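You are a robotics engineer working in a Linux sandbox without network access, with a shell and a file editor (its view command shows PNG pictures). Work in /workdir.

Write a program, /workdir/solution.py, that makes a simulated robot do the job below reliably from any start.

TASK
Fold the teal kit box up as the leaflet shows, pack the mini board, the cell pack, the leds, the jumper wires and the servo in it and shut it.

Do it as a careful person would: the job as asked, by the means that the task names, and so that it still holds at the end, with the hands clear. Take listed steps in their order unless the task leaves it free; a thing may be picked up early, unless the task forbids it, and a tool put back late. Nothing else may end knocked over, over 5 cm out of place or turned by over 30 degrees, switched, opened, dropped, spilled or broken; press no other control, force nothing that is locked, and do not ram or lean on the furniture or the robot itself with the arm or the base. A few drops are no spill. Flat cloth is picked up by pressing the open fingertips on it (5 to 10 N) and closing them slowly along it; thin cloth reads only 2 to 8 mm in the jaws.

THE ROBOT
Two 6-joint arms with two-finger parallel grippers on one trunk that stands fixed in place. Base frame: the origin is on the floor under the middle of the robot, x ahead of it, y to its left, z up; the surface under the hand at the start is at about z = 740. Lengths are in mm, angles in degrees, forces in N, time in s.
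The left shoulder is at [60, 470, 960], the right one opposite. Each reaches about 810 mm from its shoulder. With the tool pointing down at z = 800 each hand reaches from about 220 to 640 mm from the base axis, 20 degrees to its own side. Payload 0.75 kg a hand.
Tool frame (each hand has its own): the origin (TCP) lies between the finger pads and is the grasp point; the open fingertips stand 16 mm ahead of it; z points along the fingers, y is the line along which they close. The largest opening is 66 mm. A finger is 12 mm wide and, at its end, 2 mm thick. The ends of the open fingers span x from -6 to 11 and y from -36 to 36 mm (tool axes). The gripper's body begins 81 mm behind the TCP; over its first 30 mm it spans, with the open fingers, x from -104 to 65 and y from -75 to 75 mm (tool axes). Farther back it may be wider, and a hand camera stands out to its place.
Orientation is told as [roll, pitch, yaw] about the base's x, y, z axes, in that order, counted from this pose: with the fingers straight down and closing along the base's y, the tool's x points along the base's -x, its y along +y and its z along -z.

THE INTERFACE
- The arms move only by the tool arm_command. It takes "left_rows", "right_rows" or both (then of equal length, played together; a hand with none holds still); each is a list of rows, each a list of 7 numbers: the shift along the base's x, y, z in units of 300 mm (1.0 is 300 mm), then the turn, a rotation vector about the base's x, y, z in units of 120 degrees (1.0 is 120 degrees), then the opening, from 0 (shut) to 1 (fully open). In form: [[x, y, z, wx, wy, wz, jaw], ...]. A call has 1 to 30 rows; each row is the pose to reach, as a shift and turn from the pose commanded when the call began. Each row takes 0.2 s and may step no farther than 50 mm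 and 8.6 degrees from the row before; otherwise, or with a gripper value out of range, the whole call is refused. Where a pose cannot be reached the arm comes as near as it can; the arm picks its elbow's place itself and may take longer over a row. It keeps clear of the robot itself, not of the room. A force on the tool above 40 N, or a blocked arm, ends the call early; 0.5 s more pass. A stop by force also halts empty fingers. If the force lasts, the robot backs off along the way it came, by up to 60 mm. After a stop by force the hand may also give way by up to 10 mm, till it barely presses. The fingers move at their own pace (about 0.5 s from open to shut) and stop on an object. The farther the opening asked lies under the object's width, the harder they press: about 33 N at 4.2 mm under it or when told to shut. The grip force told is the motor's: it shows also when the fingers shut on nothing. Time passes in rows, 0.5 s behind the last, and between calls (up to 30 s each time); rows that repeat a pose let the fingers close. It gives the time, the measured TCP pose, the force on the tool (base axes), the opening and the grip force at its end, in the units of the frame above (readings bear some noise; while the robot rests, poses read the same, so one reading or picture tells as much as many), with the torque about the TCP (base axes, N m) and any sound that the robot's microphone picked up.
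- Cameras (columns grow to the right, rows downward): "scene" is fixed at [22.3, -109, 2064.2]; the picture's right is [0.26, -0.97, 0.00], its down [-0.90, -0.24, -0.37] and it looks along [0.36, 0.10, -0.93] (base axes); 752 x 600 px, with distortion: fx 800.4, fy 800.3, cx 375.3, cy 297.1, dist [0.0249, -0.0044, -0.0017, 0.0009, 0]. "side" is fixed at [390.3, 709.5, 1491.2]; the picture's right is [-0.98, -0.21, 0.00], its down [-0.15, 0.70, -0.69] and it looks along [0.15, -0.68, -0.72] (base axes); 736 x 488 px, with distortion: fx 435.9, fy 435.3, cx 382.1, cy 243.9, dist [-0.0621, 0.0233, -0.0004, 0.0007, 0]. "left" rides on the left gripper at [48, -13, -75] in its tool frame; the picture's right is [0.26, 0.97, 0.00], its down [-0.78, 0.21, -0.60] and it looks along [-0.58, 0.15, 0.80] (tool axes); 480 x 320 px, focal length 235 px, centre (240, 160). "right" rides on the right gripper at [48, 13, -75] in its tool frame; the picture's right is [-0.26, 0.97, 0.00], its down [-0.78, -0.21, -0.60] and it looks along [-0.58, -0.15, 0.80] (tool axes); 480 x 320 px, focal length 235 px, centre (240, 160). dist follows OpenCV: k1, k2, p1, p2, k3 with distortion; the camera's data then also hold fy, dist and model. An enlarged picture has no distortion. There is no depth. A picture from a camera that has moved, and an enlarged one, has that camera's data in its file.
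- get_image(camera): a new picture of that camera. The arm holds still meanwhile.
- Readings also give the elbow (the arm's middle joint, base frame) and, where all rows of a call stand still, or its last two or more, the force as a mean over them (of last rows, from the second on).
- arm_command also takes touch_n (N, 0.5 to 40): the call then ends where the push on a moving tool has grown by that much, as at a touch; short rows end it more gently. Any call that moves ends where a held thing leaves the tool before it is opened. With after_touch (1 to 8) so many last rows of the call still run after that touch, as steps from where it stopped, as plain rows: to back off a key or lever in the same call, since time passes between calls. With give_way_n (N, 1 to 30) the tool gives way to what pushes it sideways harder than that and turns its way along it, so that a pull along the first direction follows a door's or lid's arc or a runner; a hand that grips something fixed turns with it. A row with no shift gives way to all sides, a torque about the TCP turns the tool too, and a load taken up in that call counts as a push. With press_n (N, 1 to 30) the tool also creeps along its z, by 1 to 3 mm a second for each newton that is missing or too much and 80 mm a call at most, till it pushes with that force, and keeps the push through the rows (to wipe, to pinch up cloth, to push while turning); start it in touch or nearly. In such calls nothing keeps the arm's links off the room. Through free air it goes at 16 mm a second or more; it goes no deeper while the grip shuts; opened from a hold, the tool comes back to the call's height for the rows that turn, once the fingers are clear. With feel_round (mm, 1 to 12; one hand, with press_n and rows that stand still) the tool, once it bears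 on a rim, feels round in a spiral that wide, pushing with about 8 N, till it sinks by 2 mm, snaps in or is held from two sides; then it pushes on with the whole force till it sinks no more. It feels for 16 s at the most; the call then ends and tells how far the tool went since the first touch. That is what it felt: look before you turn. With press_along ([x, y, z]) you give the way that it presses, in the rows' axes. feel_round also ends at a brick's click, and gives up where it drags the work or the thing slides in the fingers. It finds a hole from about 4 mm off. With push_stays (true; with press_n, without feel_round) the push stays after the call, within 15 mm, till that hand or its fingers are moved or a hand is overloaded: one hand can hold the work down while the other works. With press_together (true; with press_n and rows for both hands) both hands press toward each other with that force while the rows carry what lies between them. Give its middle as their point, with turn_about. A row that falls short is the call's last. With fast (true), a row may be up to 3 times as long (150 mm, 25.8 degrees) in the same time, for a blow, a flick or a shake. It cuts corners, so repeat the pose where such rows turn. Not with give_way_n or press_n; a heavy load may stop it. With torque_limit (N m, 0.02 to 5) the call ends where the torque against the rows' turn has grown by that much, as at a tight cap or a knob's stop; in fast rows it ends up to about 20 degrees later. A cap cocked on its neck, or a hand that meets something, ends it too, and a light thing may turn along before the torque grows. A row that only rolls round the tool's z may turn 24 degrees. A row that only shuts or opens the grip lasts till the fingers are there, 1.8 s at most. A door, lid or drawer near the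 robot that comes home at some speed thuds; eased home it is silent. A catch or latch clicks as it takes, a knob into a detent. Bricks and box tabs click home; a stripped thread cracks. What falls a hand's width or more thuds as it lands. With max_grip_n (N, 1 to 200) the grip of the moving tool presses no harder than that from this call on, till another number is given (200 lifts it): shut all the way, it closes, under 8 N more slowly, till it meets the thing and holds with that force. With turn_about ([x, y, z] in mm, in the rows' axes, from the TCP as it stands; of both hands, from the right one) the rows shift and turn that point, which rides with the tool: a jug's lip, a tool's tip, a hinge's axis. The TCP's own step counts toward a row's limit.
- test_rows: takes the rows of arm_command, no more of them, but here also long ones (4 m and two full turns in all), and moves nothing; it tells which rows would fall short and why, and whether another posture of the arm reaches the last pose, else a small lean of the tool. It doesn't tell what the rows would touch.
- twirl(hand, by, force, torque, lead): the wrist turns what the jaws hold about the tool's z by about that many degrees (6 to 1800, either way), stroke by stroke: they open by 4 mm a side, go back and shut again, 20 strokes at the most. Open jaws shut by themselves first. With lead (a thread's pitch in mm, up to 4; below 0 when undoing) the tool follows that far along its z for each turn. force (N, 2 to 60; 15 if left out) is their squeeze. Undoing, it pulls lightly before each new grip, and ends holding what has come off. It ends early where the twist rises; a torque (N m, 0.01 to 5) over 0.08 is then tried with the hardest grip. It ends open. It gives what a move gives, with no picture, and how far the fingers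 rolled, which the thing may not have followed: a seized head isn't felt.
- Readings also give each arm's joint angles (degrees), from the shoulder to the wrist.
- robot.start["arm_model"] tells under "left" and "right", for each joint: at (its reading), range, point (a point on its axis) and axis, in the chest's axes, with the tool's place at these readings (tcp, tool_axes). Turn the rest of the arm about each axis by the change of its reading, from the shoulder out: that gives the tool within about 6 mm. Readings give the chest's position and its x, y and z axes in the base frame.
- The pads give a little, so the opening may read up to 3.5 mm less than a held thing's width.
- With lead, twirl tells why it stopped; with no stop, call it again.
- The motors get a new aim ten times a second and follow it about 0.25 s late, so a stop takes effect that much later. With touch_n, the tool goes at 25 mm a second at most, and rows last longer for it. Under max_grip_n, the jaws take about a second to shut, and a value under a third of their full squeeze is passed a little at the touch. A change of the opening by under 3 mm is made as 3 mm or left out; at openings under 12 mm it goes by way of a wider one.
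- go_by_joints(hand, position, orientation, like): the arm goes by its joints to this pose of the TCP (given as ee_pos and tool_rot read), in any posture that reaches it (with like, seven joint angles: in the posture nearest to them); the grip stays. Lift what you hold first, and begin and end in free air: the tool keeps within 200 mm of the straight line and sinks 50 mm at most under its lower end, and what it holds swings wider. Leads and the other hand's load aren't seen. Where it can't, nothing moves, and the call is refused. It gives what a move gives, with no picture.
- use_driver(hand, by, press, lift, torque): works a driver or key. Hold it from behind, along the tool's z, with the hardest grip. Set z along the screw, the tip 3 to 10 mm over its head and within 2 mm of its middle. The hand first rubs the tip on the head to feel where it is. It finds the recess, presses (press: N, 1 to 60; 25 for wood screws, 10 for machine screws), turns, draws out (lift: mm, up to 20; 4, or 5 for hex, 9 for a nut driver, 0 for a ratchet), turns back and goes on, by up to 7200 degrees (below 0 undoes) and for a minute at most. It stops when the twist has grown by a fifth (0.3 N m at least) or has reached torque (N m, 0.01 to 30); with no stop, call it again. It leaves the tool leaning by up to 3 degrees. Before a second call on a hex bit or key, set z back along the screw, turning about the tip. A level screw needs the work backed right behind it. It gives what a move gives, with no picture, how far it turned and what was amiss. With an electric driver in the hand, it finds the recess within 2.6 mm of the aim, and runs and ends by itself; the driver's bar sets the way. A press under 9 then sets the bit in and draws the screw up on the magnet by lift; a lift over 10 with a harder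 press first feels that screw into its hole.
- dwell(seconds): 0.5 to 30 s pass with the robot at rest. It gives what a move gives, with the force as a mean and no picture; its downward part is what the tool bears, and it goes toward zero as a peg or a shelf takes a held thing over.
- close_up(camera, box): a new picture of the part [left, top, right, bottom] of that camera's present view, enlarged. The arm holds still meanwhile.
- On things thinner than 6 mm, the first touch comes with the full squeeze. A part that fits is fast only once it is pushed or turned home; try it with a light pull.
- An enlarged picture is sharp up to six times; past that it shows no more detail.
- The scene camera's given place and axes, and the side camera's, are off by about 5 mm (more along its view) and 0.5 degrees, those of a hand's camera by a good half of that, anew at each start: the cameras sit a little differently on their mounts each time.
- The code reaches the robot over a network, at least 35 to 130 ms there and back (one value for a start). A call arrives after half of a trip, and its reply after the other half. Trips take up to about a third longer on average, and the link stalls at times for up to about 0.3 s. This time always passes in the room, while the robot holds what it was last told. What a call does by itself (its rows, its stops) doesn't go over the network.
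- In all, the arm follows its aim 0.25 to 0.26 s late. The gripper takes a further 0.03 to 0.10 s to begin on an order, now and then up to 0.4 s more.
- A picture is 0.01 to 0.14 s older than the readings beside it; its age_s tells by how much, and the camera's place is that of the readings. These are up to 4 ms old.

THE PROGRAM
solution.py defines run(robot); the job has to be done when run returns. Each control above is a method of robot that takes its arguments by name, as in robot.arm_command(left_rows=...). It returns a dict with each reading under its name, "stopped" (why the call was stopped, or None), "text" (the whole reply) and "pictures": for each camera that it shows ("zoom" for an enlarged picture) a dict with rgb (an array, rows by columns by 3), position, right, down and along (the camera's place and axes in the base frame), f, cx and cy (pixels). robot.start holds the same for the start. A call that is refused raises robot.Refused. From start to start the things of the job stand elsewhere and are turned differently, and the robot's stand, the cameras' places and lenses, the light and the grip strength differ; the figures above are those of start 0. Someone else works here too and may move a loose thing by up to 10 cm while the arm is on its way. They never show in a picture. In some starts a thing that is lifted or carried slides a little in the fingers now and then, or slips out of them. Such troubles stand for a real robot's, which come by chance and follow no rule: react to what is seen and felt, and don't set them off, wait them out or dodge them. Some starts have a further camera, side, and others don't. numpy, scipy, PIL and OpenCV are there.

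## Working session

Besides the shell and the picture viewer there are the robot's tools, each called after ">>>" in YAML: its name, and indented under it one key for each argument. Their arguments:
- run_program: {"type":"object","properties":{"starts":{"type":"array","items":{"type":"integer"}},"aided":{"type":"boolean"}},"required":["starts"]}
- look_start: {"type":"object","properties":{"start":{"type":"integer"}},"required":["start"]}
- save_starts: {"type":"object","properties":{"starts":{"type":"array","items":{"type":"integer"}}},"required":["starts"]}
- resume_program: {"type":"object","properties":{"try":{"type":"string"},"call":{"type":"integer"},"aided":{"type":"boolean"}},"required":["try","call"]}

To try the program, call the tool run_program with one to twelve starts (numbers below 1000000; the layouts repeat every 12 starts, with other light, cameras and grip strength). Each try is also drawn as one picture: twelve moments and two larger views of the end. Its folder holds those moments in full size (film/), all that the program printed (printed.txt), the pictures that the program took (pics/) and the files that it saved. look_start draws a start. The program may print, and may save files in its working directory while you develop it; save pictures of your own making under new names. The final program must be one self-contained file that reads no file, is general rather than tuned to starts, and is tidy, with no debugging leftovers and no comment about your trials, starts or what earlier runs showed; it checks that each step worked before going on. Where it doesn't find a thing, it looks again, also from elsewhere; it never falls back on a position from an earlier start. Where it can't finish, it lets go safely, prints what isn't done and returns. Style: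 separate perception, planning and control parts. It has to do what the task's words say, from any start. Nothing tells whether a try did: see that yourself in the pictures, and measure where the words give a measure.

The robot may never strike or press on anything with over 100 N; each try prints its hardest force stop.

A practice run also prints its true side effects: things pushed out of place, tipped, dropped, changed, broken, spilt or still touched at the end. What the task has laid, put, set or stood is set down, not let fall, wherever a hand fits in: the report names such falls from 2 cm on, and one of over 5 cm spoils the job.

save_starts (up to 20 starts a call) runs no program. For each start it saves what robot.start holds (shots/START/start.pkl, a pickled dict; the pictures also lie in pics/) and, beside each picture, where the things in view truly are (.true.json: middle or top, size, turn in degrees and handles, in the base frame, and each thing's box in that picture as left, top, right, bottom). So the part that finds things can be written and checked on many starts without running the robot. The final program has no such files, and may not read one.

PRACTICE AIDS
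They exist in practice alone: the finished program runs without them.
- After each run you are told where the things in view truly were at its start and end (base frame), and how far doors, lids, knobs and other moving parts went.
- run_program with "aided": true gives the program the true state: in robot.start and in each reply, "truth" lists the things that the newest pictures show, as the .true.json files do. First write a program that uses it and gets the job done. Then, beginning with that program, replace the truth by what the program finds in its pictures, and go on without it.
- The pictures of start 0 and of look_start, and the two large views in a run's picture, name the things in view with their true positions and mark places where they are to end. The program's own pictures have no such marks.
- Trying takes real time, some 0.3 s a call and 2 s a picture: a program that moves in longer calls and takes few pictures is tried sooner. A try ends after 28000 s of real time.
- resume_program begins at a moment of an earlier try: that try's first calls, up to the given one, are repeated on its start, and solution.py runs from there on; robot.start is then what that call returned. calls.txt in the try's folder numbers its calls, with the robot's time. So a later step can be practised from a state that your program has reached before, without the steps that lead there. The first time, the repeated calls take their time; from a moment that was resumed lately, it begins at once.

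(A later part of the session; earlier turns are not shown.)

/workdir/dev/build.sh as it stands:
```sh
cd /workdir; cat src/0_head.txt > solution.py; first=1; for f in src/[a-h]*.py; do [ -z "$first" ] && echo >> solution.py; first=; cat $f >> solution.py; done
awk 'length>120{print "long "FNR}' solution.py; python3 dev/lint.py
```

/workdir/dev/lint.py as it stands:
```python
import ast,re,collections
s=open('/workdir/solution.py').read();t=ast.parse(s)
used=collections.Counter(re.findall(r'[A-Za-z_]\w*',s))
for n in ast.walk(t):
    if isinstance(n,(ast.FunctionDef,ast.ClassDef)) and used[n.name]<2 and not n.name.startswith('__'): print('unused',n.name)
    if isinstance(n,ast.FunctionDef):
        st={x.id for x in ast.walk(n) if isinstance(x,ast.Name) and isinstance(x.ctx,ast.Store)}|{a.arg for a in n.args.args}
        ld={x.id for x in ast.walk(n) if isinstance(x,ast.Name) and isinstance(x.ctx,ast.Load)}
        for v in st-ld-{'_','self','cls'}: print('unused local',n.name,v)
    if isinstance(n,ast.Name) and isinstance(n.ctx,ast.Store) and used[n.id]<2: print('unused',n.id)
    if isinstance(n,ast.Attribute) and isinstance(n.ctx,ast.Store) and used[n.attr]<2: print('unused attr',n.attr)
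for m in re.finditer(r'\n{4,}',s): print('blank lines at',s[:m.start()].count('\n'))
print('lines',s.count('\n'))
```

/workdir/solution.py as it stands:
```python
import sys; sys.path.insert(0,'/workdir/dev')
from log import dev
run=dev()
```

```bash
cd /workdir && sh dev/build.sh && cp solution.py built_092.py && wc -l solution.py && sed -n 1,400p solution.py
```

```text
unused run
lines 2223
2223 solution.py
"""Folds the teal kit box, packs the five packets into it and shuts it.

The box is tracked as a model of hinged panels that is fitted to the scene camera's pictures. Each arm is first
calibrated on the flat blank. Then, in the leaflet's order, one hand holds the box down while the other folds: side
walls, ears, front wall with its tabs, the lid's wings and tuck, back wall. The right hand packs, and both shut the
lid. The box is looked at after every step, and a step that has not worked is done again.

Parts: geometry and models, perception, planning, control, the hands' skills, and the job's sequence.
Lengths are in mm, angles in degrees and forces in N.
"""
import collections
import contextlib
import functools
import itertools
import re

import cv2
import numpy as np
from scipy.spatial.transform import Rotation


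# ======================================================================== geometry helpers

TABLE = 740.0
X, Y, Z = np.eye(3)
DOWN = np.diag([-1.0, 1.0, -1.0])
HANDS = ("left", "right")
OTHER = {"left": "right", "right": "left"}


class Trouble(Exception):
    """A step could not be done."""


def unit(v):
    v = np.asarray(v, float)
    return v / np.linalg.norm(v)


def turn(rotvec):
    """Rotation matrix of a rotation vector in degrees."""
    return cv2.Rodrigues(np.radians(np.asarray(rotvec, float)))[0]


def rotvec(R):
    return Rotation.from_matrix(R).as_rotvec(degrees=True)


def cos(a):
    return np.cos(np.radians(a))


def sin(a):
    return np.sin(np.radians(a))


def about_y(a):
    c, s = cos(a), sin(a)
    return np.array([[c, 0, s], [0, 1, 0], [-s, 0, c]])


def about_z(a):
    c, s = cos(a), sin(a)
    return np.array([[c, -s, 0], [s, c, 0], [0, 0, 1]])


def wrap(a, period=360.0):
    return (a + period / 2) % period - period / 2


def tool_axes(along, closing):
    """Tool orientation with the fingers along one direction, closing nearest to another."""
    z = unit(along)
    y = unit(np.asarray(closing, float) - np.dot(closing, z) * z)
    return np.stack([np.cross(y, z), y, z], 1)


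def from_rpy(angles):
    return Rotation.from_euler("xyz", angles, degrees=True).as_matrix() @ DOWN


def to_rpy(R):
    return Rotation.from_matrix(R @ DOWN).as_euler("xyz", degrees=True)


class Frame:
    """A level frame on the table, given by x, y and a turn about the vertical."""

    def __init__(self, x, y, yaw):
        self.origin = np.array([x, y, TABLE], float)
        self.yaw = float(yaw)
        self.R = about_z(yaw)

    def at(self, *p):
        return self.origin + self.dir(*p)

    def dir(self, *d):
        return np.asarray(d[0] if len(d) == 1 else d, float) @ self.R.T

    def local(self, p):
        return (np.asarray(p, float) - self.origin) @ self.R

    def moved(self, du, dv, dyaw=0.0):
        return Frame(*self.at(du, dv, 0)[:2], self.yaw + dyaw)

    def toward(self, other, share):
        return Frame(*(self.origin + share * (other.origin - self.origin))[:2],
                     self.yaw + share * wrap(other.yaw - self.yaw))

    def carried(self, start, goal):
        """Where this frame gets to when it goes along with another from start to goal."""
        return Frame(*goal.at(start.local(self.origin))[:2], self.yaw + goal.yaw - start.yaw)

    def is_near(self, other, mm, degrees):
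        return np.linalg.norm(self.origin - other.origin) < mm and abs(wrap(self.yaw - other.yaw)) < degrees


# ======================================================================== arm kinematics

UPPER_ARM, FOREARM, HAND_LENGTH, ELBOW_BEND = 305.94, 300.0, 200.0, 11.31
TIP = 16.0
OPENING = 66.0
JOINT_MIN = np.array([-175, -104, 2, -175, -105, -175.0])
JOINT_MAX = np.array([175, 70, 178, 175, 126, 175.0])


class Chain:
    """The arm as its motors read it: joint angles to the TCP and back."""

    def __init__(self, hand):
        self.sign = -1 if hand == "left" else 1
        self.shoulder = np.array([60.0, -470.0 * self.sign, 960.0])

    def links(self, q):
        """Elbow, wrist, tool orientation and the six joint axes."""
        waist = about_z(self.sign * q[0])
        elbow = self.shoulder + UPPER_ARM * (waist @ about_y(q[1] + ELBOW_BEND))[:, 2]
        fore = waist @ about_y(q[1] + q[2])
        rolled = fore @ about_z(self.sign * q[3])
        R = rolled @ about_y(q[4]) @ about_z(self.sign * q[5])
        axes = np.array([self.sign * Z, waist[:, 1], waist[:, 1], self.sign * fore[:, 2],
                         rolled[:, 1], self.sign * R[:, 2]])
        return elbow, elbow + FOREARM * fore[:, 2], R, axes

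    def forward(self, q):
        _, wrist, R, _ = self.links(q)
        return wrist + HAND_LENGTH * R[:, 2], R

    def inverse(self, p, R, near=None):
        """Joint angles for a TCP pose, and the reach to spare (mm)."""
        d = p - HAND_LENGTH * R[:, 2] - self.shoulder
        spare = UPPER_ARM + FOREARM - np.linalg.norm(d)
        r = UPPER_ARM + FOREARM - max(spare, 1e-3)
        waist = np.degrees(np.arctan2(d[1], d[0]))
        line = np.degrees(np.arctan2(np.hypot(d[0], d[1]), d[2]))
        upper = line - np.degrees(np.arccos((UPPER_ARM ** 2 + r * r - FOREARM ** 2) / (2 * UPPER_ARM * r)))
        fore = line + np.degrees(np.arccos((FOREARM ** 2 + r * r - UPPER_ARM ** 2) / (2 * FOREARM * r)))
        M = (about_z(waist) @ about_y(fore)).T @ R
        pitch = np.degrees(np.arccos(np.clip(M[2, 2], -1, 1)))
        rolls = np.degrees([np.arctan2(M[1, 2], M[0, 2]), np.arctan2(M[2, 1], -M[2, 0])])
        shoulder = upper - ELBOW_BEND
        options = []
        for flip in (0, 180):
            a, b = wrap(self.sign * (rolls + flip))
            q = np.array([self.sign * waist, shoulder, fore - shoulder, a, -pitch if flip else pitch, b])
            if near is not None:
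                q[[3, 5]] = near[[3, 5]] + wrap(q[[3, 5]] - near[[3, 5]])
            options.append(q)
        if near is None:
            return min(options, key=lambda q: abs(q[3]) + 0.4 * abs(q[5]) + 1000 * (joint_margin(q) < 4)), spare
        return min(options, key=lambda q: np.abs(q - near).sum()), spare

    def statics(self, q):
        """Jacobian of the fingertips (m per rad) and the levers of the links' weights."""
        elbow, wrist, R, axes = self.links(q)
        tip = wrist + (HAND_LENGTH + TIP) * R[:, 2]
        pivots = np.array([self.shoulder, self.shoulder, elbow, wrist, wrist, wrist])
        out = about_z(self.sign * q[0])[:, 0]
        levers = np.array([elbow - self.shoulder, wrist - elbow, HAND_LENGTH * R[:, 2]]) @ out / 300
        return np.cross(axes, tip - pivots).T / 1000, levers


class ArmModel:
    """Where the hand and its camera truly are for given joint readings.

    The errors are joint offsets (6), the shoulder's place (6), the camera's mount (6) and flex (2).
    """

    SPREAD = np.array([2.0] * 6 + [10, 10, 5, 0.5, 0.5, 1] + [3, 3, 4, 0.4, 0.4, 0.4] + [0.5, 0.5])

    def __init__(self, hand):
        self.chain = Chain(hand)
        self.errors = np.zeros(len(self.SPREAD))

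    def _offsets(self, q, e):
        lever = self.chain.statics(q)[1]
        return e[:6] + [0, e[18] * (lever @ [1, 0.6, 0.2]), e[19] * (lever @ [0, 1, 0.35]), 0, 0, 0]

    def tcp(self, q, errors=None):
        e = self.errors if errors is None else errors
        p, R = self.chain.forward(q + self._offsets(q, e))
        base = turn(e[9:12])
        return self.chain.shoulder + e[6:9] + base @ (p - self.chain.shoulder), base @ R

    def tip(self, q, errors=None):
        p, R = self.tcp(q, errors)
        return p + TIP * R[:, 2], R

    def camera(self, q, mount, errors=None):
        """Place and axes of the hand's camera; mount is its given place and axes in the tool frame."""
        e = self.errors if errors is None else errors
        p, R = self.tcp(q, e)
        return p + R @ (mount[0] + e[12:15]), R @ turn(e[15:18]) @ mount[1]

    def joints(self, tip, R, near=None):
        """Joint readings that put the fingertips at a true pose, and the reach to spare."""
        e, base = self.errors, turn(self.errors[9:12])
        p = self.chain.shoulder + base.T @ (tip - TIP * R[:, 2] - self.chain.shoulder - e[6:9])
        q, spare = self.chain.inverse(p, base.T @ R, None if near is None else near + e[:6])
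        return q - self._offsets(q - e[:6], e), spare


def joint_margin(q):
    return min((q - JOINT_MIN).min(), (JOINT_MAX - q).min())


# ======================================================================== the kit box and its contents
#
# The box's frame lies on the table under the middle of its floor: u across the blank, away from the
# robot, and v along it, from the front wall to the lid.

CARD = 3.0
WALL_U, WALL_V, WALL_WIDTH, WALL_TOP = 91.5, 81.5, 58.1, 61.0
EAR_V, INNER_END = 78.3, 201.5
LID_U, LID_LENGTH, FLAP_WIDTH = 87.3, 153.0, 49.5
TUCK_V = WALL_V + WALL_WIDTH + LID_LENGTH
SIDE = {-1: "near", 1: "far"}
END = {-1: "front", 1: "back"}


class Panel:
    """A convex piece of the blank. Its first two corners end the crease on which it hangs from its parent."""

    def __init__(self, parent, corners):
        self.parent = parent
        self.corners = np.array(corners, float)
        self.ends = np.roll(self.corners, -1, 0)
        along = self.ends - self.corners
        self.outward = np.c_[along[:, 1], -along[:, 0]] / np.linalg.norm(along, axis=1)[:, None]
        self.outward *= np.sign(self.outward[0] @ (self.corners[0] - self.corners.mean(0)))
        self.normals = np.vstack([np.c_[self.outward, np.zeros(len(along))], Z, -Z])
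        self.offsets = np.r_[(self.outward * self.corners).sum(1), CARD, 0]
        self.printed = np.r_[True, np.zeros(len(along) - 1, bool), True, True]
        self.pivot = np.r_[self.corners[0], CARD / 2]
        self.axis = np.cross(Z, self.normals[0])
        self.hull = np.array([[u, v, z] for u, v in self.corners for z in (0, CARD)])

    def rim(self, step=5.0):
        """Points along the edges, clear of the corners, with the edges' outward normals."""
        points, normals = [], []
        for a, b, n in zip(self.corners, self.ends, self.outward):
            length = np.linalg.norm(b - a)
            for s in np.linspace(4, length - 4, int(length / step)) if length > 9 else []:
                points.append(np.r_[a + (b - a) * s / length, CARD / 2])
                normals.append(np.r_[n, 0])
        return np.array(points).reshape(-1, 3), np.array(normals).reshape(-1, 3)

    def covers(self, point):
        return (self.outward @ point <= self.offsets[:-2]).all()


def cut_blank():
    """The panels of the flat blank by name, each after its parent."""
    def band(parent, u0, v0, u1, v1):
        return Panel(parent, [(-u0, v0), (u0, v0), (u1, v1), (-u1, v1)])

    panels = {"floor": band(None, WALL_U, -WALL_V, WALL_U, WALL_V),
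              "front wall": band("floor", 92.5, -WALL_V, 92.5, -139.6),
              "wall top": band("front wall", 88.7, -139.6, 88.7, -146.5),
              "inner wall": band("wall top", 88.7, -146.5, 85.7, -INNER_END),
              "back wall": band("floor", 92.5, WALL_V, 92.5, 139.6),
              "lid": band("back wall", LID_U, 139.6, LID_U, TUCK_V),
              "tuck": band("lid", 82, TUCK_V, 70.3, TUCK_V + FLAP_WIDTH)}
    for s, side in SIDE.items():
        def piece(parent, corners, f=1):
            return Panel(parent, np.array(corners) * [s, f])
        panels[f"{side} tab"] = piece("inner wall", [(32, -INNER_END), (67, -INNER_END), (65, -204.5), (34, -204.5)])
        panels[f"{side} wall"] = piece("floor", [(WALL_U, -EAR_V), (WALL_U, EAR_V), (149.5, EAR_V), (149.5, -EAR_V)])
        panels[f"{side} wing"] = piece("lid", [(LID_U, 286), (LID_U, 146), (96, 148.5), (106, 154), (116, 165),
                                               (136.8, 201), (136.8, 266)])
        for f, end in END.items():
            panels[f"{side} {end} ear"] = piece(f"{side} wall", [(94, EAR_V), (147.3, EAR_V), (147.3, 119),
                                                                (137, 137.5), (94, 137.5)], f)
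    for name, panel in panels.items():
        beyond = (panel.corners + panel.ends) / 2 + panel.outward
        for child in (p for p in panels.values() if p.parent == name):
            panel.printed[:-2] |= [child.covers(point) for point in beyond]
    return panels


PANELS = cut_blank()


class Box(Frame):
    """The kit box: where its floor lies, and by how many degrees each panel is folded up."""

    def __init__(self, x, y, yaw, folds=None):
        super().__init__(x, y, yaw)
        self.folds = dict.fromkeys(PANELS, 0.0) | (folds or {})

    def __getitem__(self, panel):
        return self.folds[panel]

    def folded(self, folds):
        return Box(*self.origin[:2], self.yaw, self.folds | folds)

    def put(self, frame):
        return Box(*frame.origin[:2], frame.yaw, self.folds)

    def placings(self):
        """For each panel, the turn and the shift that take it from the flat blank to its place."""
        out = {"floor": (self.R, self.origin)}
        for name, panel in list(PANELS.items())[1:]:
            R, t = out[panel.parent]
            fold = R @ turn(panel.axis * self.folds[name])
            out[name] = fold, t + (R - fold) @ panel.pivot
        return out

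    def hulls(self):
        return {name: PANELS[name].hull @ R.T + t for name, (R, t) in self.placings().items()}

    def points(self):
        return np.vstack(list(self.hulls().values()))


def carried_by(name):
    """A panel and all that hang from it."""
    return [name] + [n for child, panel in PANELS.items() if panel.parent == name for n in carried_by(child)]


class Kind:
    """A kind of packet: its size, its colour (hue in degrees, saturation, least brightness), its place in the box."""

    def __init__(self, size, hue, saturation, value, slot):
        self.size, self.slot = np.array(size, float), np.array(slot, float)
        self.hue, self.saturation, self.value = hue, saturation, value


PACKETS = {"mini board": Kind((72, 44, 17), (240, 295), (0.16, 1), 0.1, (-38, 33)),
           "cell pack": Kind((54, 32, 16), (43, 68), (0.45, 1), 0.1, (45, -28)),
           "leds": Kind((48, 34, 17), (-16, 12), (0.33, 1), 0.1, (1, -34)),
           "jumper wires": Kind((70, 30, 16), (-180, 180), (0, 0.2), 0.42, (12, 34)),
           "servo": Kind((44, 36, 18), (18, 39), (0.61, 1), 0.1, (-43, -36))}


class Packet(Frame):
    """A packet where it lies; its size is its length along the frame's first axis, its width and its height."""

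    def __init__(self, name, x, y, yaw, size):
        super().__init__(x, y, yaw)
        self.name, self.size = name, size

    def put(self, frame):
        return Packet(self.name, *frame.origin[:2], frame.yaw, self.size)

    def points(self):
        return self.at(np.array(list(itertools.product((-0.5, 0.5), (-0.5, 0.5), (0, 1)))) * self.size)

    def footprint(self, margin=0.0):
        """A grid of points under the packet, reaching a margin beyond it."""
        a, b = (np.linspace(-h, h, 2 + int(h / 3)) for h in self.size[:2] / 2 + margin)
        return self.at(np.array(list(itertools.product(a, b, [0]))))


# ======================================================================== perception

WOOD_COLOUR = np.float32([0.57, 0.45, 0.325])


def white_balanced(rgb):
    """The picture with its colours scaled so that the table's wood looks as it does in plain light."""
    red, green, blue = cv2.split(np.log(rgb + 1))
    wood = (np.abs(green - blue - 0.37) < 0.24) & (np.abs(red - green - 0.2) < 0.3) & (rgb[..., 1] > 25)
    return rgb * (255 * WOOD_COLOUR / np.median(rgb[wood], 0)) if wood.mean() > 0.05 else rgb


class View:
    """A picture with its camera."""

    def __init__(self, picture):
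        self.rgb = picture["rgb"]
        self.place = np.array(picture["position"], float)
        self.axes = Rotation.from_matrix(np.array([picture[k] for k in ("right", "down", "along")]).T).as_matrix()
        self.given = self.place, self.axes
        self.focal = np.array([picture["f"], picture.get("fy", picture["f"])], float)
        self.centre = np.array([picture["cx"], picture["cy"]], float)
        self.dist = np.array(picture.get("dist", [0] * 5), float)
        smooth = white_balanced(cv2.GaussianBlur(self.rgb.astype(np.float32), (0, 0), 0.7))
        self.hue, self.saturation, self.value = cv2.split(cv2.cvtColor(smooth / 255, cv2.COLOR_RGB2HSV))
        self.teal_level = 2 * (smooth[..., 1:].min(-1) - smooth[..., 0])
```

```bash
cd /workdir && sed -n 400,850p solution.py
```

```text
        self.teal_level = 2 * (smooth[..., 1:].min(-1) - smooth[..., 0])
        self.teal = self.teal_level / (smooth.sum(-1) + 30)
        self.card = np.clip(self.teal / 0.2, 0, 1)

    def correct(self, pivot, errors):
        """Tilt the camera about a point (two angles) and lift it."""
        R = turn([errors[0], errors[1], 0])
        self.place = pivot + R @ (self.given[0] - pivot) + errors[2] * Z
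        self.axes = R @ self.given[1]

    def depth(self, points):
        return (np.asarray(points, float) - self.place) @ self.axes[:, 2]

    def scale(self, point):
        """Pixels per millimetre at a point."""
        return self.focal[0] / self.depth(point)

    def project(self, points):
        d = (np.asarray(points, float) - self.place) @ self.axes
        z = np.maximum(d[..., 2], 1e-3)
        x, y, k = d[..., 0] / z, d[..., 1] / z, self.dist
        r = np.minimum(x * x + y * y, 2.5)
        g = 1 + r * (k[0] + r * (k[1] + r * k[4]))
        return np.stack([x * g + 2 * k[2] * x * y + k[3] * (r + 2 * x * x),
                         y * g + k[2] * (r + 2 * y * y) + 2 * k[3] * x * y], -1) * self.focal + self.centre

    def rays(self, pixels):
        flat = (np.asarray(pixels, float).reshape(-1, 2) - self.centre) / self.focal
        if self.dist.any():
            flat = cv2.undistortPoints(flat[:, None], np.eye(3), self.dist)[:, 0]
        return np.c_[flat, np.ones(len(flat))] @ self.axes.T

    def on_level(self, pixels, z):
        """Where the pixels' rays meet a level plane."""
        rays = self.rays(pixels)
        return self.place + rays * ((z - self.place[2]) / rays[:, 2:])

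    def across(self, points, along):
        """The pixels of points on an edge, and the edge's unit normals in the picture."""
        at = self.project(points)
        tangent = self.project(points + along) - at
        return at, np.c_[tangent[:, 1], -tangent[:, 0]] / (np.linalg.norm(tangent, axis=1)[:, None] + 1e-9)

    def coloured(self, hue, saturation):
        middle, half = (hue[0] + hue[1]) / 2, (hue[1] - hue[0]) / 2
        return ((np.abs(wrap(self.hue - middle)) <= half) & (self.value > 0.08)
                & (self.saturation >= saturation[0]) & (self.saturation <= saturation[1]))

    def wood(self):
        return self.coloured((18, 43), (0.22, 0.64))

    def glare(self):
        """What is much brighter than the wood around it."""
        wood = self.wood().astype(np.float32)
        width = (int(150 * self.focal[0] * max(-self.axes[2, 2], 0.5) / max(self.place[2] - TABLE, 60)),) * 2
        around = (cv2.blur(self.value * wood, width) + 0.02 * WOOD_COLOUR[0]) / (cv2.blur(wood, width) + 0.02)
        return (self.value > 1.22 * around) & (self.teal < 0.08)

    def hide(self, balls):
        """Mark as unknown what is grey within these balls (middle, radius): the robot's arms."""
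        near = np.zeros(self.card.shape, np.uint8)
        for middle, radius in balls:
            if self.depth(middle) > radius:
                cv2.circle(near, np.clip(self.project(middle), -9999, 9999).astype(int).tolist(),
                           int(radius * self.scale(middle)), 1, -1)
        width = 3 + 2 * int(2 * self.scale(TABLE * Z + 400 * X))
        grey = cv2.morphologyEx(near & (np.abs(self.teal) < 0.14), cv2.MORPH_OPEN, np.ones((width, width)))
        self.card[cv2.dilate(grey, np.ones((width, width))) > 0] = np.nan


def sample(image, pixels):
    pixels = np.clip(pixels, -9999, 9999).astype(np.float32)
    return cv2.remap(image, pixels[..., 0], pixels[..., 1], cv2.INTER_LINEAR,
                     borderMode=cv2.BORDER_CONSTANT, borderValue=(np.nan,) * 4)


def robust_fit(residuals, x, spread, scale, rounds=2):
    """Gauss-Newton with outliers weighed down and a prior of the given spread about zero."""
    prior = 1 / np.asarray(spread, float) ** 2
    for _ in range(rounds):
        r = residuals(x)
        J = np.array([(residuals(x + 1e-3 * e) - r) / 1e-3 for e in np.eye(len(x))]).T
        w = 1 / (1 + (r / scale) ** 2) / max(1.0, scale) ** 2
        x = x - np.linalg.solve(J.T @ (J * w[:, None]) + np.diag(prior), J.T @ (w * r) + prior * x)
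    return x, residuals(x)


class Plan:
    """A top view of the table in square cells: rows along x, columns along y."""

    CELL = 4.0
    CORNER = np.array([60.0, -680.0])
    SHAPE = (220, 370)
    POINTS = np.concatenate([CORNER + CELL * np.stack(np.indices(SHAPE), -1), np.full(SHAPE + (1,), TABLE)], -1)

    @classmethod
    def cells(cls, points):
        return (np.asarray(points)[..., :2] - cls.CORNER) / cls.CELL

    @classmethod
    def read(cls, grid, points):
        i = np.clip(np.round(cls.cells(points)).astype(int), 0, np.array(cls.SHAPE) - 1)
        return grid[i[..., 0], i[..., 1]]

    @classmethod
    def covered(cls, hulls):
        """The cells under the convex hulls of these sets of points."""
        grid = np.zeros(cls.SHAPE, np.uint8)
        for points in hulls:
            corners = np.round(cls.cells(points)[:, ::-1] * 16).astype(np.int32)
            cv2.fillConvexPoly(grid, cv2.convexHull(corners), 1, shift=4)
        return grid > 0

    @classmethod
    def seen(cls, view, image):
        return np.nan_to_num(sample(image.astype(np.float32), view.project(cls.POINTS)))

    @classmethod
    def distance(cls, grid):
        """For each cell, how far it is to the nearest marked one."""
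        return cv2.distanceTransform((~grid).astype(np.uint8), cv2.DIST_L2, 5) * cls.CELL


def cast(origin, rays, placings, depth=None, printed=None):
    """For each ray: how far it gets, and whether it ends on printed card (not on a cut edge or the table)."""
    depth = np.full(len(rays), np.inf) if depth is None else depth.copy()
    printed = np.zeros(len(rays), bool) if printed is None else printed.copy()
    for name, (R, t) in placings.items():
        panel = PANELS[name]
        gaps = panel.offsets - panel.normals @ R.T @ (origin - t)
        slopes = panel.normals @ R.T @ rays.T + 1e-12
        reach = gaps[:, None] / slopes
        entries = np.where(slopes < 0, reach, -np.inf)
        entry = entries.max(0)
        hit = np.flatnonzero((entry < np.where(slopes > 0, reach, np.inf).min(0)) & (entry < depth))
        depth[hit], printed[hit] = entry[hit], panel.printed[entries[:, hit].argmax(0)]
    return depth, printed


RIMS = {name: panel.rim() for name, panel in PANELS.items()}


def rim_points(box):
    return np.vstack([RIMS[name][0] @ R.T + t for name, (R, t) in box.placings().items()])


def match_edges(view, box, reach):
    """Slide the expected look of each piece of edge across the picture, by up to reach mm.

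    Gives the indices of the rim points found, their pixels, the search directions and how many were expected.
    """
    placings, step, half = box.placings(), 0.5 * view.scale(box.origin), 8
    along = np.vstack([np.cross(Z, RIMS[name][1]) @ R.T for name, (R, _) in placings.items()])
    at, normal = view.across(rim_points(box), along)

    def lines(i, n):
        return at[i, None] + normal[i, None] * step * np.arange(-n, n + 1)[None, :, None]

    short = lines(slice(None), half)
    depth, printed = (a.reshape(len(at), -1) for a in cast(view.place, view.rays(short), placings))
    steep = np.abs(np.diff(np.pad(np.minimum(depth, 9999), ((0, 0), (1, 1)), "reflect"))) > 6
    known = ~(printed & steep[:, 1:] & steep[:, :-1])       # a face that is seen edge on may not show
    i = np.flatnonzero(((printed & known).sum(1) >= 4) & ((~printed[:, 2:-2]).sum(1) >= 3)
                       & np.isfinite(sample(view.card, short)).all(1))
    if not len(i):
        return i, at[i], normal[i], 0
    n = int(reach * 2)
    seen = np.lib.stride_tricks.sliding_window_view(sample(view.card, lines(i, half + n)), 2 * half + 1, 1)
    wanted = cv2.GaussianBlur(np.float32(printed[i]), (5, 1), 1.0, borderType=cv2.BORDER_REPLICATE)
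    cost = np.nan_to_num(((seen - wanted[:, None]) ** 2 * known[i, None]).sum(2), nan=2 * half)
    best = cost.argmin(1)
    k = np.flatnonzero((cost.min(1) < 1.6) & (best > 0) & (best < 2 * n))
    a, b, c = (cost[k, best[k] + j] for j in (-1, 0, 1))
    offset = step * (best[k] - n + 0.5 * (a - c) / (a - 2 * b + c + 1e-6))
    return i[k], at[i[k]] + normal[i[k]] * offset[:, None], normal[i[k]], len(i)


def fit_box(view, box, spreads, reaches, pivot=None):
    """Fit the box's place, the folds named in spreads and, given a pivot, the camera's errors to its edges.

    Gives the box, the share of its edges that agree, and the camera's errors.
    """
    def guess(x):
        if pivot is not None:
            view.correct(pivot, x[-3:])
        return box.put(box.moved(*x[:3])).folded({name: box[name] + d for name, d in zip(spreads, x[3:])})

    def residuals(x):
        return ((view.project(rim_points(guess(x))[i]) - pixels) * normals).sum(1) / view.scale(box.origin)

    spread = [20, 20, 10, *spreads.values()] + [0.2, 0.2, 5] * (pivot is not None)
    x = np.zeros(len(spread))
    for reach in reaches:
        i, pixels, normals, expected = match_edges(view, guess(x), reach)
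        if len(i) < 25:
            return box, 0.0, np.zeros(3)
        x, misses = robust_fit(residuals, x, spread, max(0.4, reach / 5))
    return guess(x), (np.abs(misses) < 1.2).sum() / expected, x[-3:]


def search_box(view, boxes, turns):
    """Which of these boxes, turned by which of these angles and put where, best covers what is teal."""
    seen = Plan.seen(view, np.nan_to_num(view.card, nan=0.5) - 0.5)
    rims = cv2.findContours((seen > 0).astype(np.uint8), cv2.RETR_EXTERNAL, cv2.CHAIN_APPROX_SIMPLE)[0]
    spectrum = np.fft.rfft2(cv2.drawContours(seen, rims, -1, 0.5, -1), (512, 512))
    found = []
    for box, angle in itertools.product(boxes, turns):
        trial = box.put(box.moved(0, 0, angle))
        shadow = Plan.covered(view.on_level(view.project(h), TABLE) for h in trial.hulls().values())
        score = np.fft.irfft2(spectrum * np.fft.rfft2(shadow, (512, 512)).conj())
        shift = wrap(np.array(np.unravel_index(score.argmax(), score.shape)), 512) * Plan.CELL
        found.append((score.max() - 0.2 * shadow.sum(), box.put(Frame(*(box.origin[:2] + shift), wrap(trial.yaw)))))
    return max(found, key=lambda f: f[0])[1]


def variants(box, doubt):
    """The box with each combination of some doubtful folds (panel: angles)."""
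    return [box.folded(dict(zip(doubt, angles))) for angles in itertools.product(*doubt.values())]


def choose_folds(view, box, doubt):
    """The variant of the box that looks most like the picture."""
    options = variants(box, doubt)
    moving = {n for name in doubt for n in carried_by(name)}
    corners = view.project(np.vstack([h for option in options for n, h in option.hulls().items() if n in moving]))
    low, high = corners.min(0) - 5, corners.max(0) + 5
    pixels = low + (high - low) * np.random.default_rng(0).random((120, 120, 2))
    seen = sample(view.card, pixels).ravel()
    rays, seen = view.rays(pixels)[np.isfinite(seen)], seen[np.isfinite(seen)]
    rest = cast(view.place, rays, {n: p for n, p in box.placings().items() if n not in moving})

    def mismatch(option):
        placings = {n: p for n, p in option.placings().items() if n in moving}
        return np.abs(cast(view.place, rays, placings, *rest)[1] - seen).sum()

    return min(options, key=mismatch)


def read_box(view, box, doubts):
    """The box's place and doubtful folds in a close picture, after the share of its edges that agree."""
    fits = [fit_box(view, b, {}, (10, 5, 2.5)) for b in (box, search_box(view, [box], range(-6, 7, 3)))]
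    seen, readings = max(fits, key=lambda fit: fit[1])[0], []
    for _ in range(2):
        for doubt in doubts:
            seen = choose_folds(view, seen, doubt)
        spreads = {name: 0.4 for name, fold in seen.folds.items() if fold}
        spreads |= {name: 1.5 for doubt in doubts for name in doubt}
        seen, agreement, _ = fit_box(view, seen, spreads, (5, 2.5, 2))
        readings.append((agreement, seen))
        if agreement > 0.7 or not doubts:
            break
    return max(readings, key=lambda r: r[0])


def fit_packet(view, rough, outline):
    """Fit a packet's silhouette to an outline in the picture; gives the mean miss in mm and the packet."""
    ways = np.array([[cos(a), sin(a)] for a in range(0, 360, 10)]).T
    extent, scale = (outline @ ways).max(0), view.scale(rough.origin)

    def residuals(d):
        return ((view.project(rough.put(rough.moved(*d[:3])).points()) @ ways).max(0) + d[3] - extent) / scale

    d, misses = robust_fit(residuals, np.zeros(4), [15, 15, 20, 0.4], 2.0, rounds=4)
    return np.sqrt(np.mean(misses ** 2)), rough.put(rough.moved(*d[:3]))


def outlines(mask):
    """The outlines of the mask's solid, roughly convex patches."""
    mask = cv2.morphologyEx(mask.astype(np.uint8), cv2.MORPH_CLOSE, np.ones((3, 3)))
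    contours = cv2.findContours(mask, cv2.RETR_EXTERNAL, cv2.CHAIN_APPROX_SIMPLE)[0]
    mask = cv2.morphologyEx(cv2.drawContours(mask, contours, -1, 1, -1), cv2.MORPH_OPEN, np.ones((3, 3)))
    for contour in cv2.findContours(mask, cv2.RETR_EXTERNAL, cv2.CHAIN_APPROX_SIMPLE)[0]:
        outline = cv2.convexHull(contour)[:, 0].astype(np.float32)
        if len(outline) >= 4 and cv2.contourArea(contour) > 0.6 * cv2.contourArea(outline):
            yield outline


def as_packet(view, name, outline):
    """The ways in which an outline could be this packet, lying flat or else on a side, each with its miss."""
    size = PACKETS[name].size
    (x, y), sides, angle = cv2.minAreaRect(view.on_level(outline, TABLE + 12)[:, :2].astype(np.float32))
    if max(sides) > 30 and 0.4 < np.prod(sides) / size[:2].prod() < 2.5:
        for order, doubt in (([0, 1, 2], 0), ([0, 2, 1], 1.2), ([1, 2, 0], 1.4)):
            for yaw in (angle, angle + 90):
                miss, packet = fit_packet(view, Packet(name, x, y, yaw, size[order]), outline)
                yield miss + doubt, packet


def find_packets(view):
    """The packets in a picture, by name. Glare may bleach a packet's top, so that only its size tells it."""
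    glare, found = view.glare(), []
    for name, kind in PACKETS.items():
        plain = view.coloured(kind.hue, kind.saturation) & (view.value > kind.value)
        paled = glare & view.coloured(np.add(kind.hue, (-6, 6)), (0, kind.saturation[1]))
        for mask, doubt in ((plain, 0), (plain | paled, 0.2), (plain | glare, 0.9)):
            found += [(miss + doubt, p) for outline in outlines(mask) for miss, p in as_packet(view, name, outline)]
    packets = {}
    for miss, packet in sorted(found, key=lambda f: f[0]):
        if miss < 2.6 and all(np.linalg.norm(packet.origin - p.origin) > 20 for p in packets.values()):
            packets.setdefault(packet.name, packet)
    return packets


def most_central(packets):
    """Of some estimates of a packet the one nearest to the rest, or of two the later: shade or a wall may mislead."""
    return min(reversed(packets), key=lambda p: sum(np.linalg.norm(p.origin - other.origin) for other in packets))


class Table:
    """The table top and the other things on it, as one picture shows them."""

    def __init__(self, view, own):
        """own: the hulls of the job's things, which are not counted as other things."""
        wood = Plan.seen(view, view.wood()) > 0.5
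        _, labels, stats, _ = cv2.connectedComponentsWithStats(
            cv2.morphologyEx(wood.astype(np.uint8), cv2.MORPH_OPEN, np.ones((3, 3))))
        large = 1 + np.flatnonzero(stats[1:, cv2.CC_STAT_AREA] > 300)
        self.top = Plan.covered([Plan.POINTS[np.isin(labels, large)]])
        self.inside, self.outside = Plan.distance(~self.top), Plan.distance(self.top)
        shadows = Plan.covered(view.on_level(view.project(h), TABLE) for h in own)
        other = (self.inside > 10) & ~wood & (Plan.distance(shadows) > 7)
        other = cv2.morphologyEx(other.astype(np.uint8), cv2.MORPH_OPEN, np.ones((2, 2)))
        _, labels, stats, _ = cv2.connectedComponentsWithStats(other)
        self.other = other > 0
        self.tall = self.other & (stats[:, cv2.CC_STAT_AREA] > 600)[labels]


def find_rim(view, points, outward, reach):
    """Search up to reach pixels to either side of each point for a step from teal to bare table.

    Gives the indices of the points found, their pixels and the search directions.
    """
    at, normal = view.across(points, np.cross(Z, outward))
    normal *= np.sign(((view.project(points + outward) - at) * normal).sum(1))[:, None]
    steps = np.arange(-reach - 4, reach + 4.1, 0.5)
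    line = at[:, None] + normal[:, None] * steps[None, :, None]
    teal, level = sample(view.teal, line), sample(view.teal_level, line)
    on_rim = (teal[:, :-16] > 0.2) & (teal[:, 16:] < -0.12)
    score = np.nan_to_num(np.where(on_rim, level[:, 6:-10] - level[:, 10:-6], 0))
    best = score.argmax(1)
    i = np.flatnonzero((score.max(1) > 15) & (best > 0) & (best < score.shape[1] - 1) & (view.depth(points) > 20))
    a, b, c = (score[i, best[i] + k] for k in (-1, 0, 1))
    offset = steps[8:-8][best[i]] + 0.25 * (a - c) / (a - 2 * b + c - 1e-6)
    return i, at[i] + normal[i] * offset[:, None], normal[i]


def blank_rim(box):
    """Points on the upper rim of the flat blank, with their outward normals."""
    points, normals = (np.vstack([rim[k] for rim in RIMS.values()]) for k in (0, 1))
    free = [not any(panel.covers(p[:2]) for panel in PANELS.values()) for p in points + 4 * normals]
    return box.at(points[free] + CARD / 2 * Z), box.dir(normals[free])


def calibrate_arm(model, shots, touches=()):
    """Fit an arm's errors to hand pictures (view, joints, mount, box) of the flat blank, and touches (joints, z).

    Gives the number of rim points that agree, and the median miss in pixels.
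    """
    rims = [blank_rim(box) for *_, box in shots]

    def place(errors):
        for view, q, mount, _ in shots:
            view.place, view.axes = model.camera(q, mount, errors)

    def residuals(errors):
        place(errors)
        seen = [((shot[0].project(points[i]) - pixel) * normal).sum(1)
                for shot, (points, _), (i, pixel, normal) in zip(shots, rims, found)]
        return np.concatenate(seen + [np.full(20, model.tip(q, errors)[0][2] - z) for q, z in touches])

    for reach in (45, 35, 24, 14, 8, 5, 4):
        place(model.errors)
        found = [find_rim(shot[0], *rim, reach) for shot, rim in zip(shots, rims)]
        model.errors, misses = robust_fit(residuals, model.errors, model.SPREAD / 2, max(0.7, reach / 6))
    return int((np.abs(misses) < 1.5).sum()), np.median(np.r_[np.abs(misses), 9])


def angles(low, high, step=1.5):
    return np.arange(low, high + 0.01, step)


class Eyes:
    """Keeps track of the box, the packets and the table by the scene camera."""

    def __init__(self, rig):
        self.rig = rig
        self.overview = View(rig.robot.start["pictures"]["scene"])
        self.pivot, self.errors = np.array([400, 0, TABLE]), np.zeros(3)
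        self.box = None
        self.packets = {}
        self.packed = {}        # for each packet in the box: where it was put and seen, with the box's place then
        self.table = None

    def view(self, points=None, margin=40):
        """A new picture: the whole scene, or these points enlarged."""
        if points is None:
            picture = self.rig.call("get_image", camera="scene")["pictures"]["scene"]
        else:
            pixels, pad = self.overview.project(points), margin * self.overview.scale(points[0])
            size = np.array(self.overview.card.shape[::-1])
            part = np.r_[np.clip(pixels.min(0) - pad, 0, size - 60), np.clip(pixels.max(0) + pad, 60, size)]
            picture = self.rig.call("close_up", camera="scene", box=part.astype(int).tolist())["pictures"]["zoom"]
        view = View(picture)
        view.correct(self.pivot, self.errors)
        view.hide(self.rig.bulk())
        return view

    def find_blank(self):
        """Find the flat blank anywhere on the table, and true the camera on its known outline."""
        for _ in range(3):
            view = self.view()
            box = search_box(view, [Box(*self.pivot[:2], 0)], range(-180, 180, 6))
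            box = search_box(view, [box], range(-4, 5))
            box, agreement, errors = fit_box(self.view(box.points()), box, {}, (12, 6, 3, 2), self.pivot)
            if agreement > 0.5:
                self.box, self.errors = box, errors
                return
        raise Trouble("the teal blank is not to be seen")

    def look(self, *doubts):
        """Find the box anew. Each doubt (panel: angles) names folds that may have changed."""
        box, readings = self.box, []
        for enough in (0.5, 0.5, 0.45, 0.35):
            flattest = box.folded({name: min(a, key=abs) for doubt in doubts for name, a in doubt.items()})
            agreement, seen = read_box(self.view(np.vstack([box.points(), flattest.points()])), box, doubts)
            readings.append((agreement * (np.linalg.norm(seen.origin - box.origin) < 35), seen))
            agreement, seen = max(readings, key=lambda r: r[0])
            if agreement > enough:
                self.box = seen
                return seen
            whole = self.view()
            box = search_box(whole, variants(box, doubts[0] if doubts else {}), [0])
            box = search_box(whole, [box], range(-45, 46, 3))
        raise Trouble("the box does not look as it should")

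    def see_unmoved(self, mm=9, degrees=4):
        before = self.box
        if not self.look().is_near(before, mm, degrees):
            raise Trouble("the box has moved")

    def survey(self):
        """Find the packets and map the table. Packets that were put into the box go along with it."""
        whole = self.view()
        seen = find_packets(whole)
        places = [p.origin for p in seen.values()]
        if len(seen | self.packed) < len(PACKETS) or not places:
            places += [[x, y, TABLE] for x in (260, 700) for y in (-450, 0)]
        seen |= find_packets(self.view(np.array(places), 70))
        for name, sightings in self.packed.items():
            known = [packet.put(packet.carried(box, self.box)) for packet, box in sightings[-2:]]
            if name not in seen or any(seen[name].is_near(p, 30, 181) for p in known):
```

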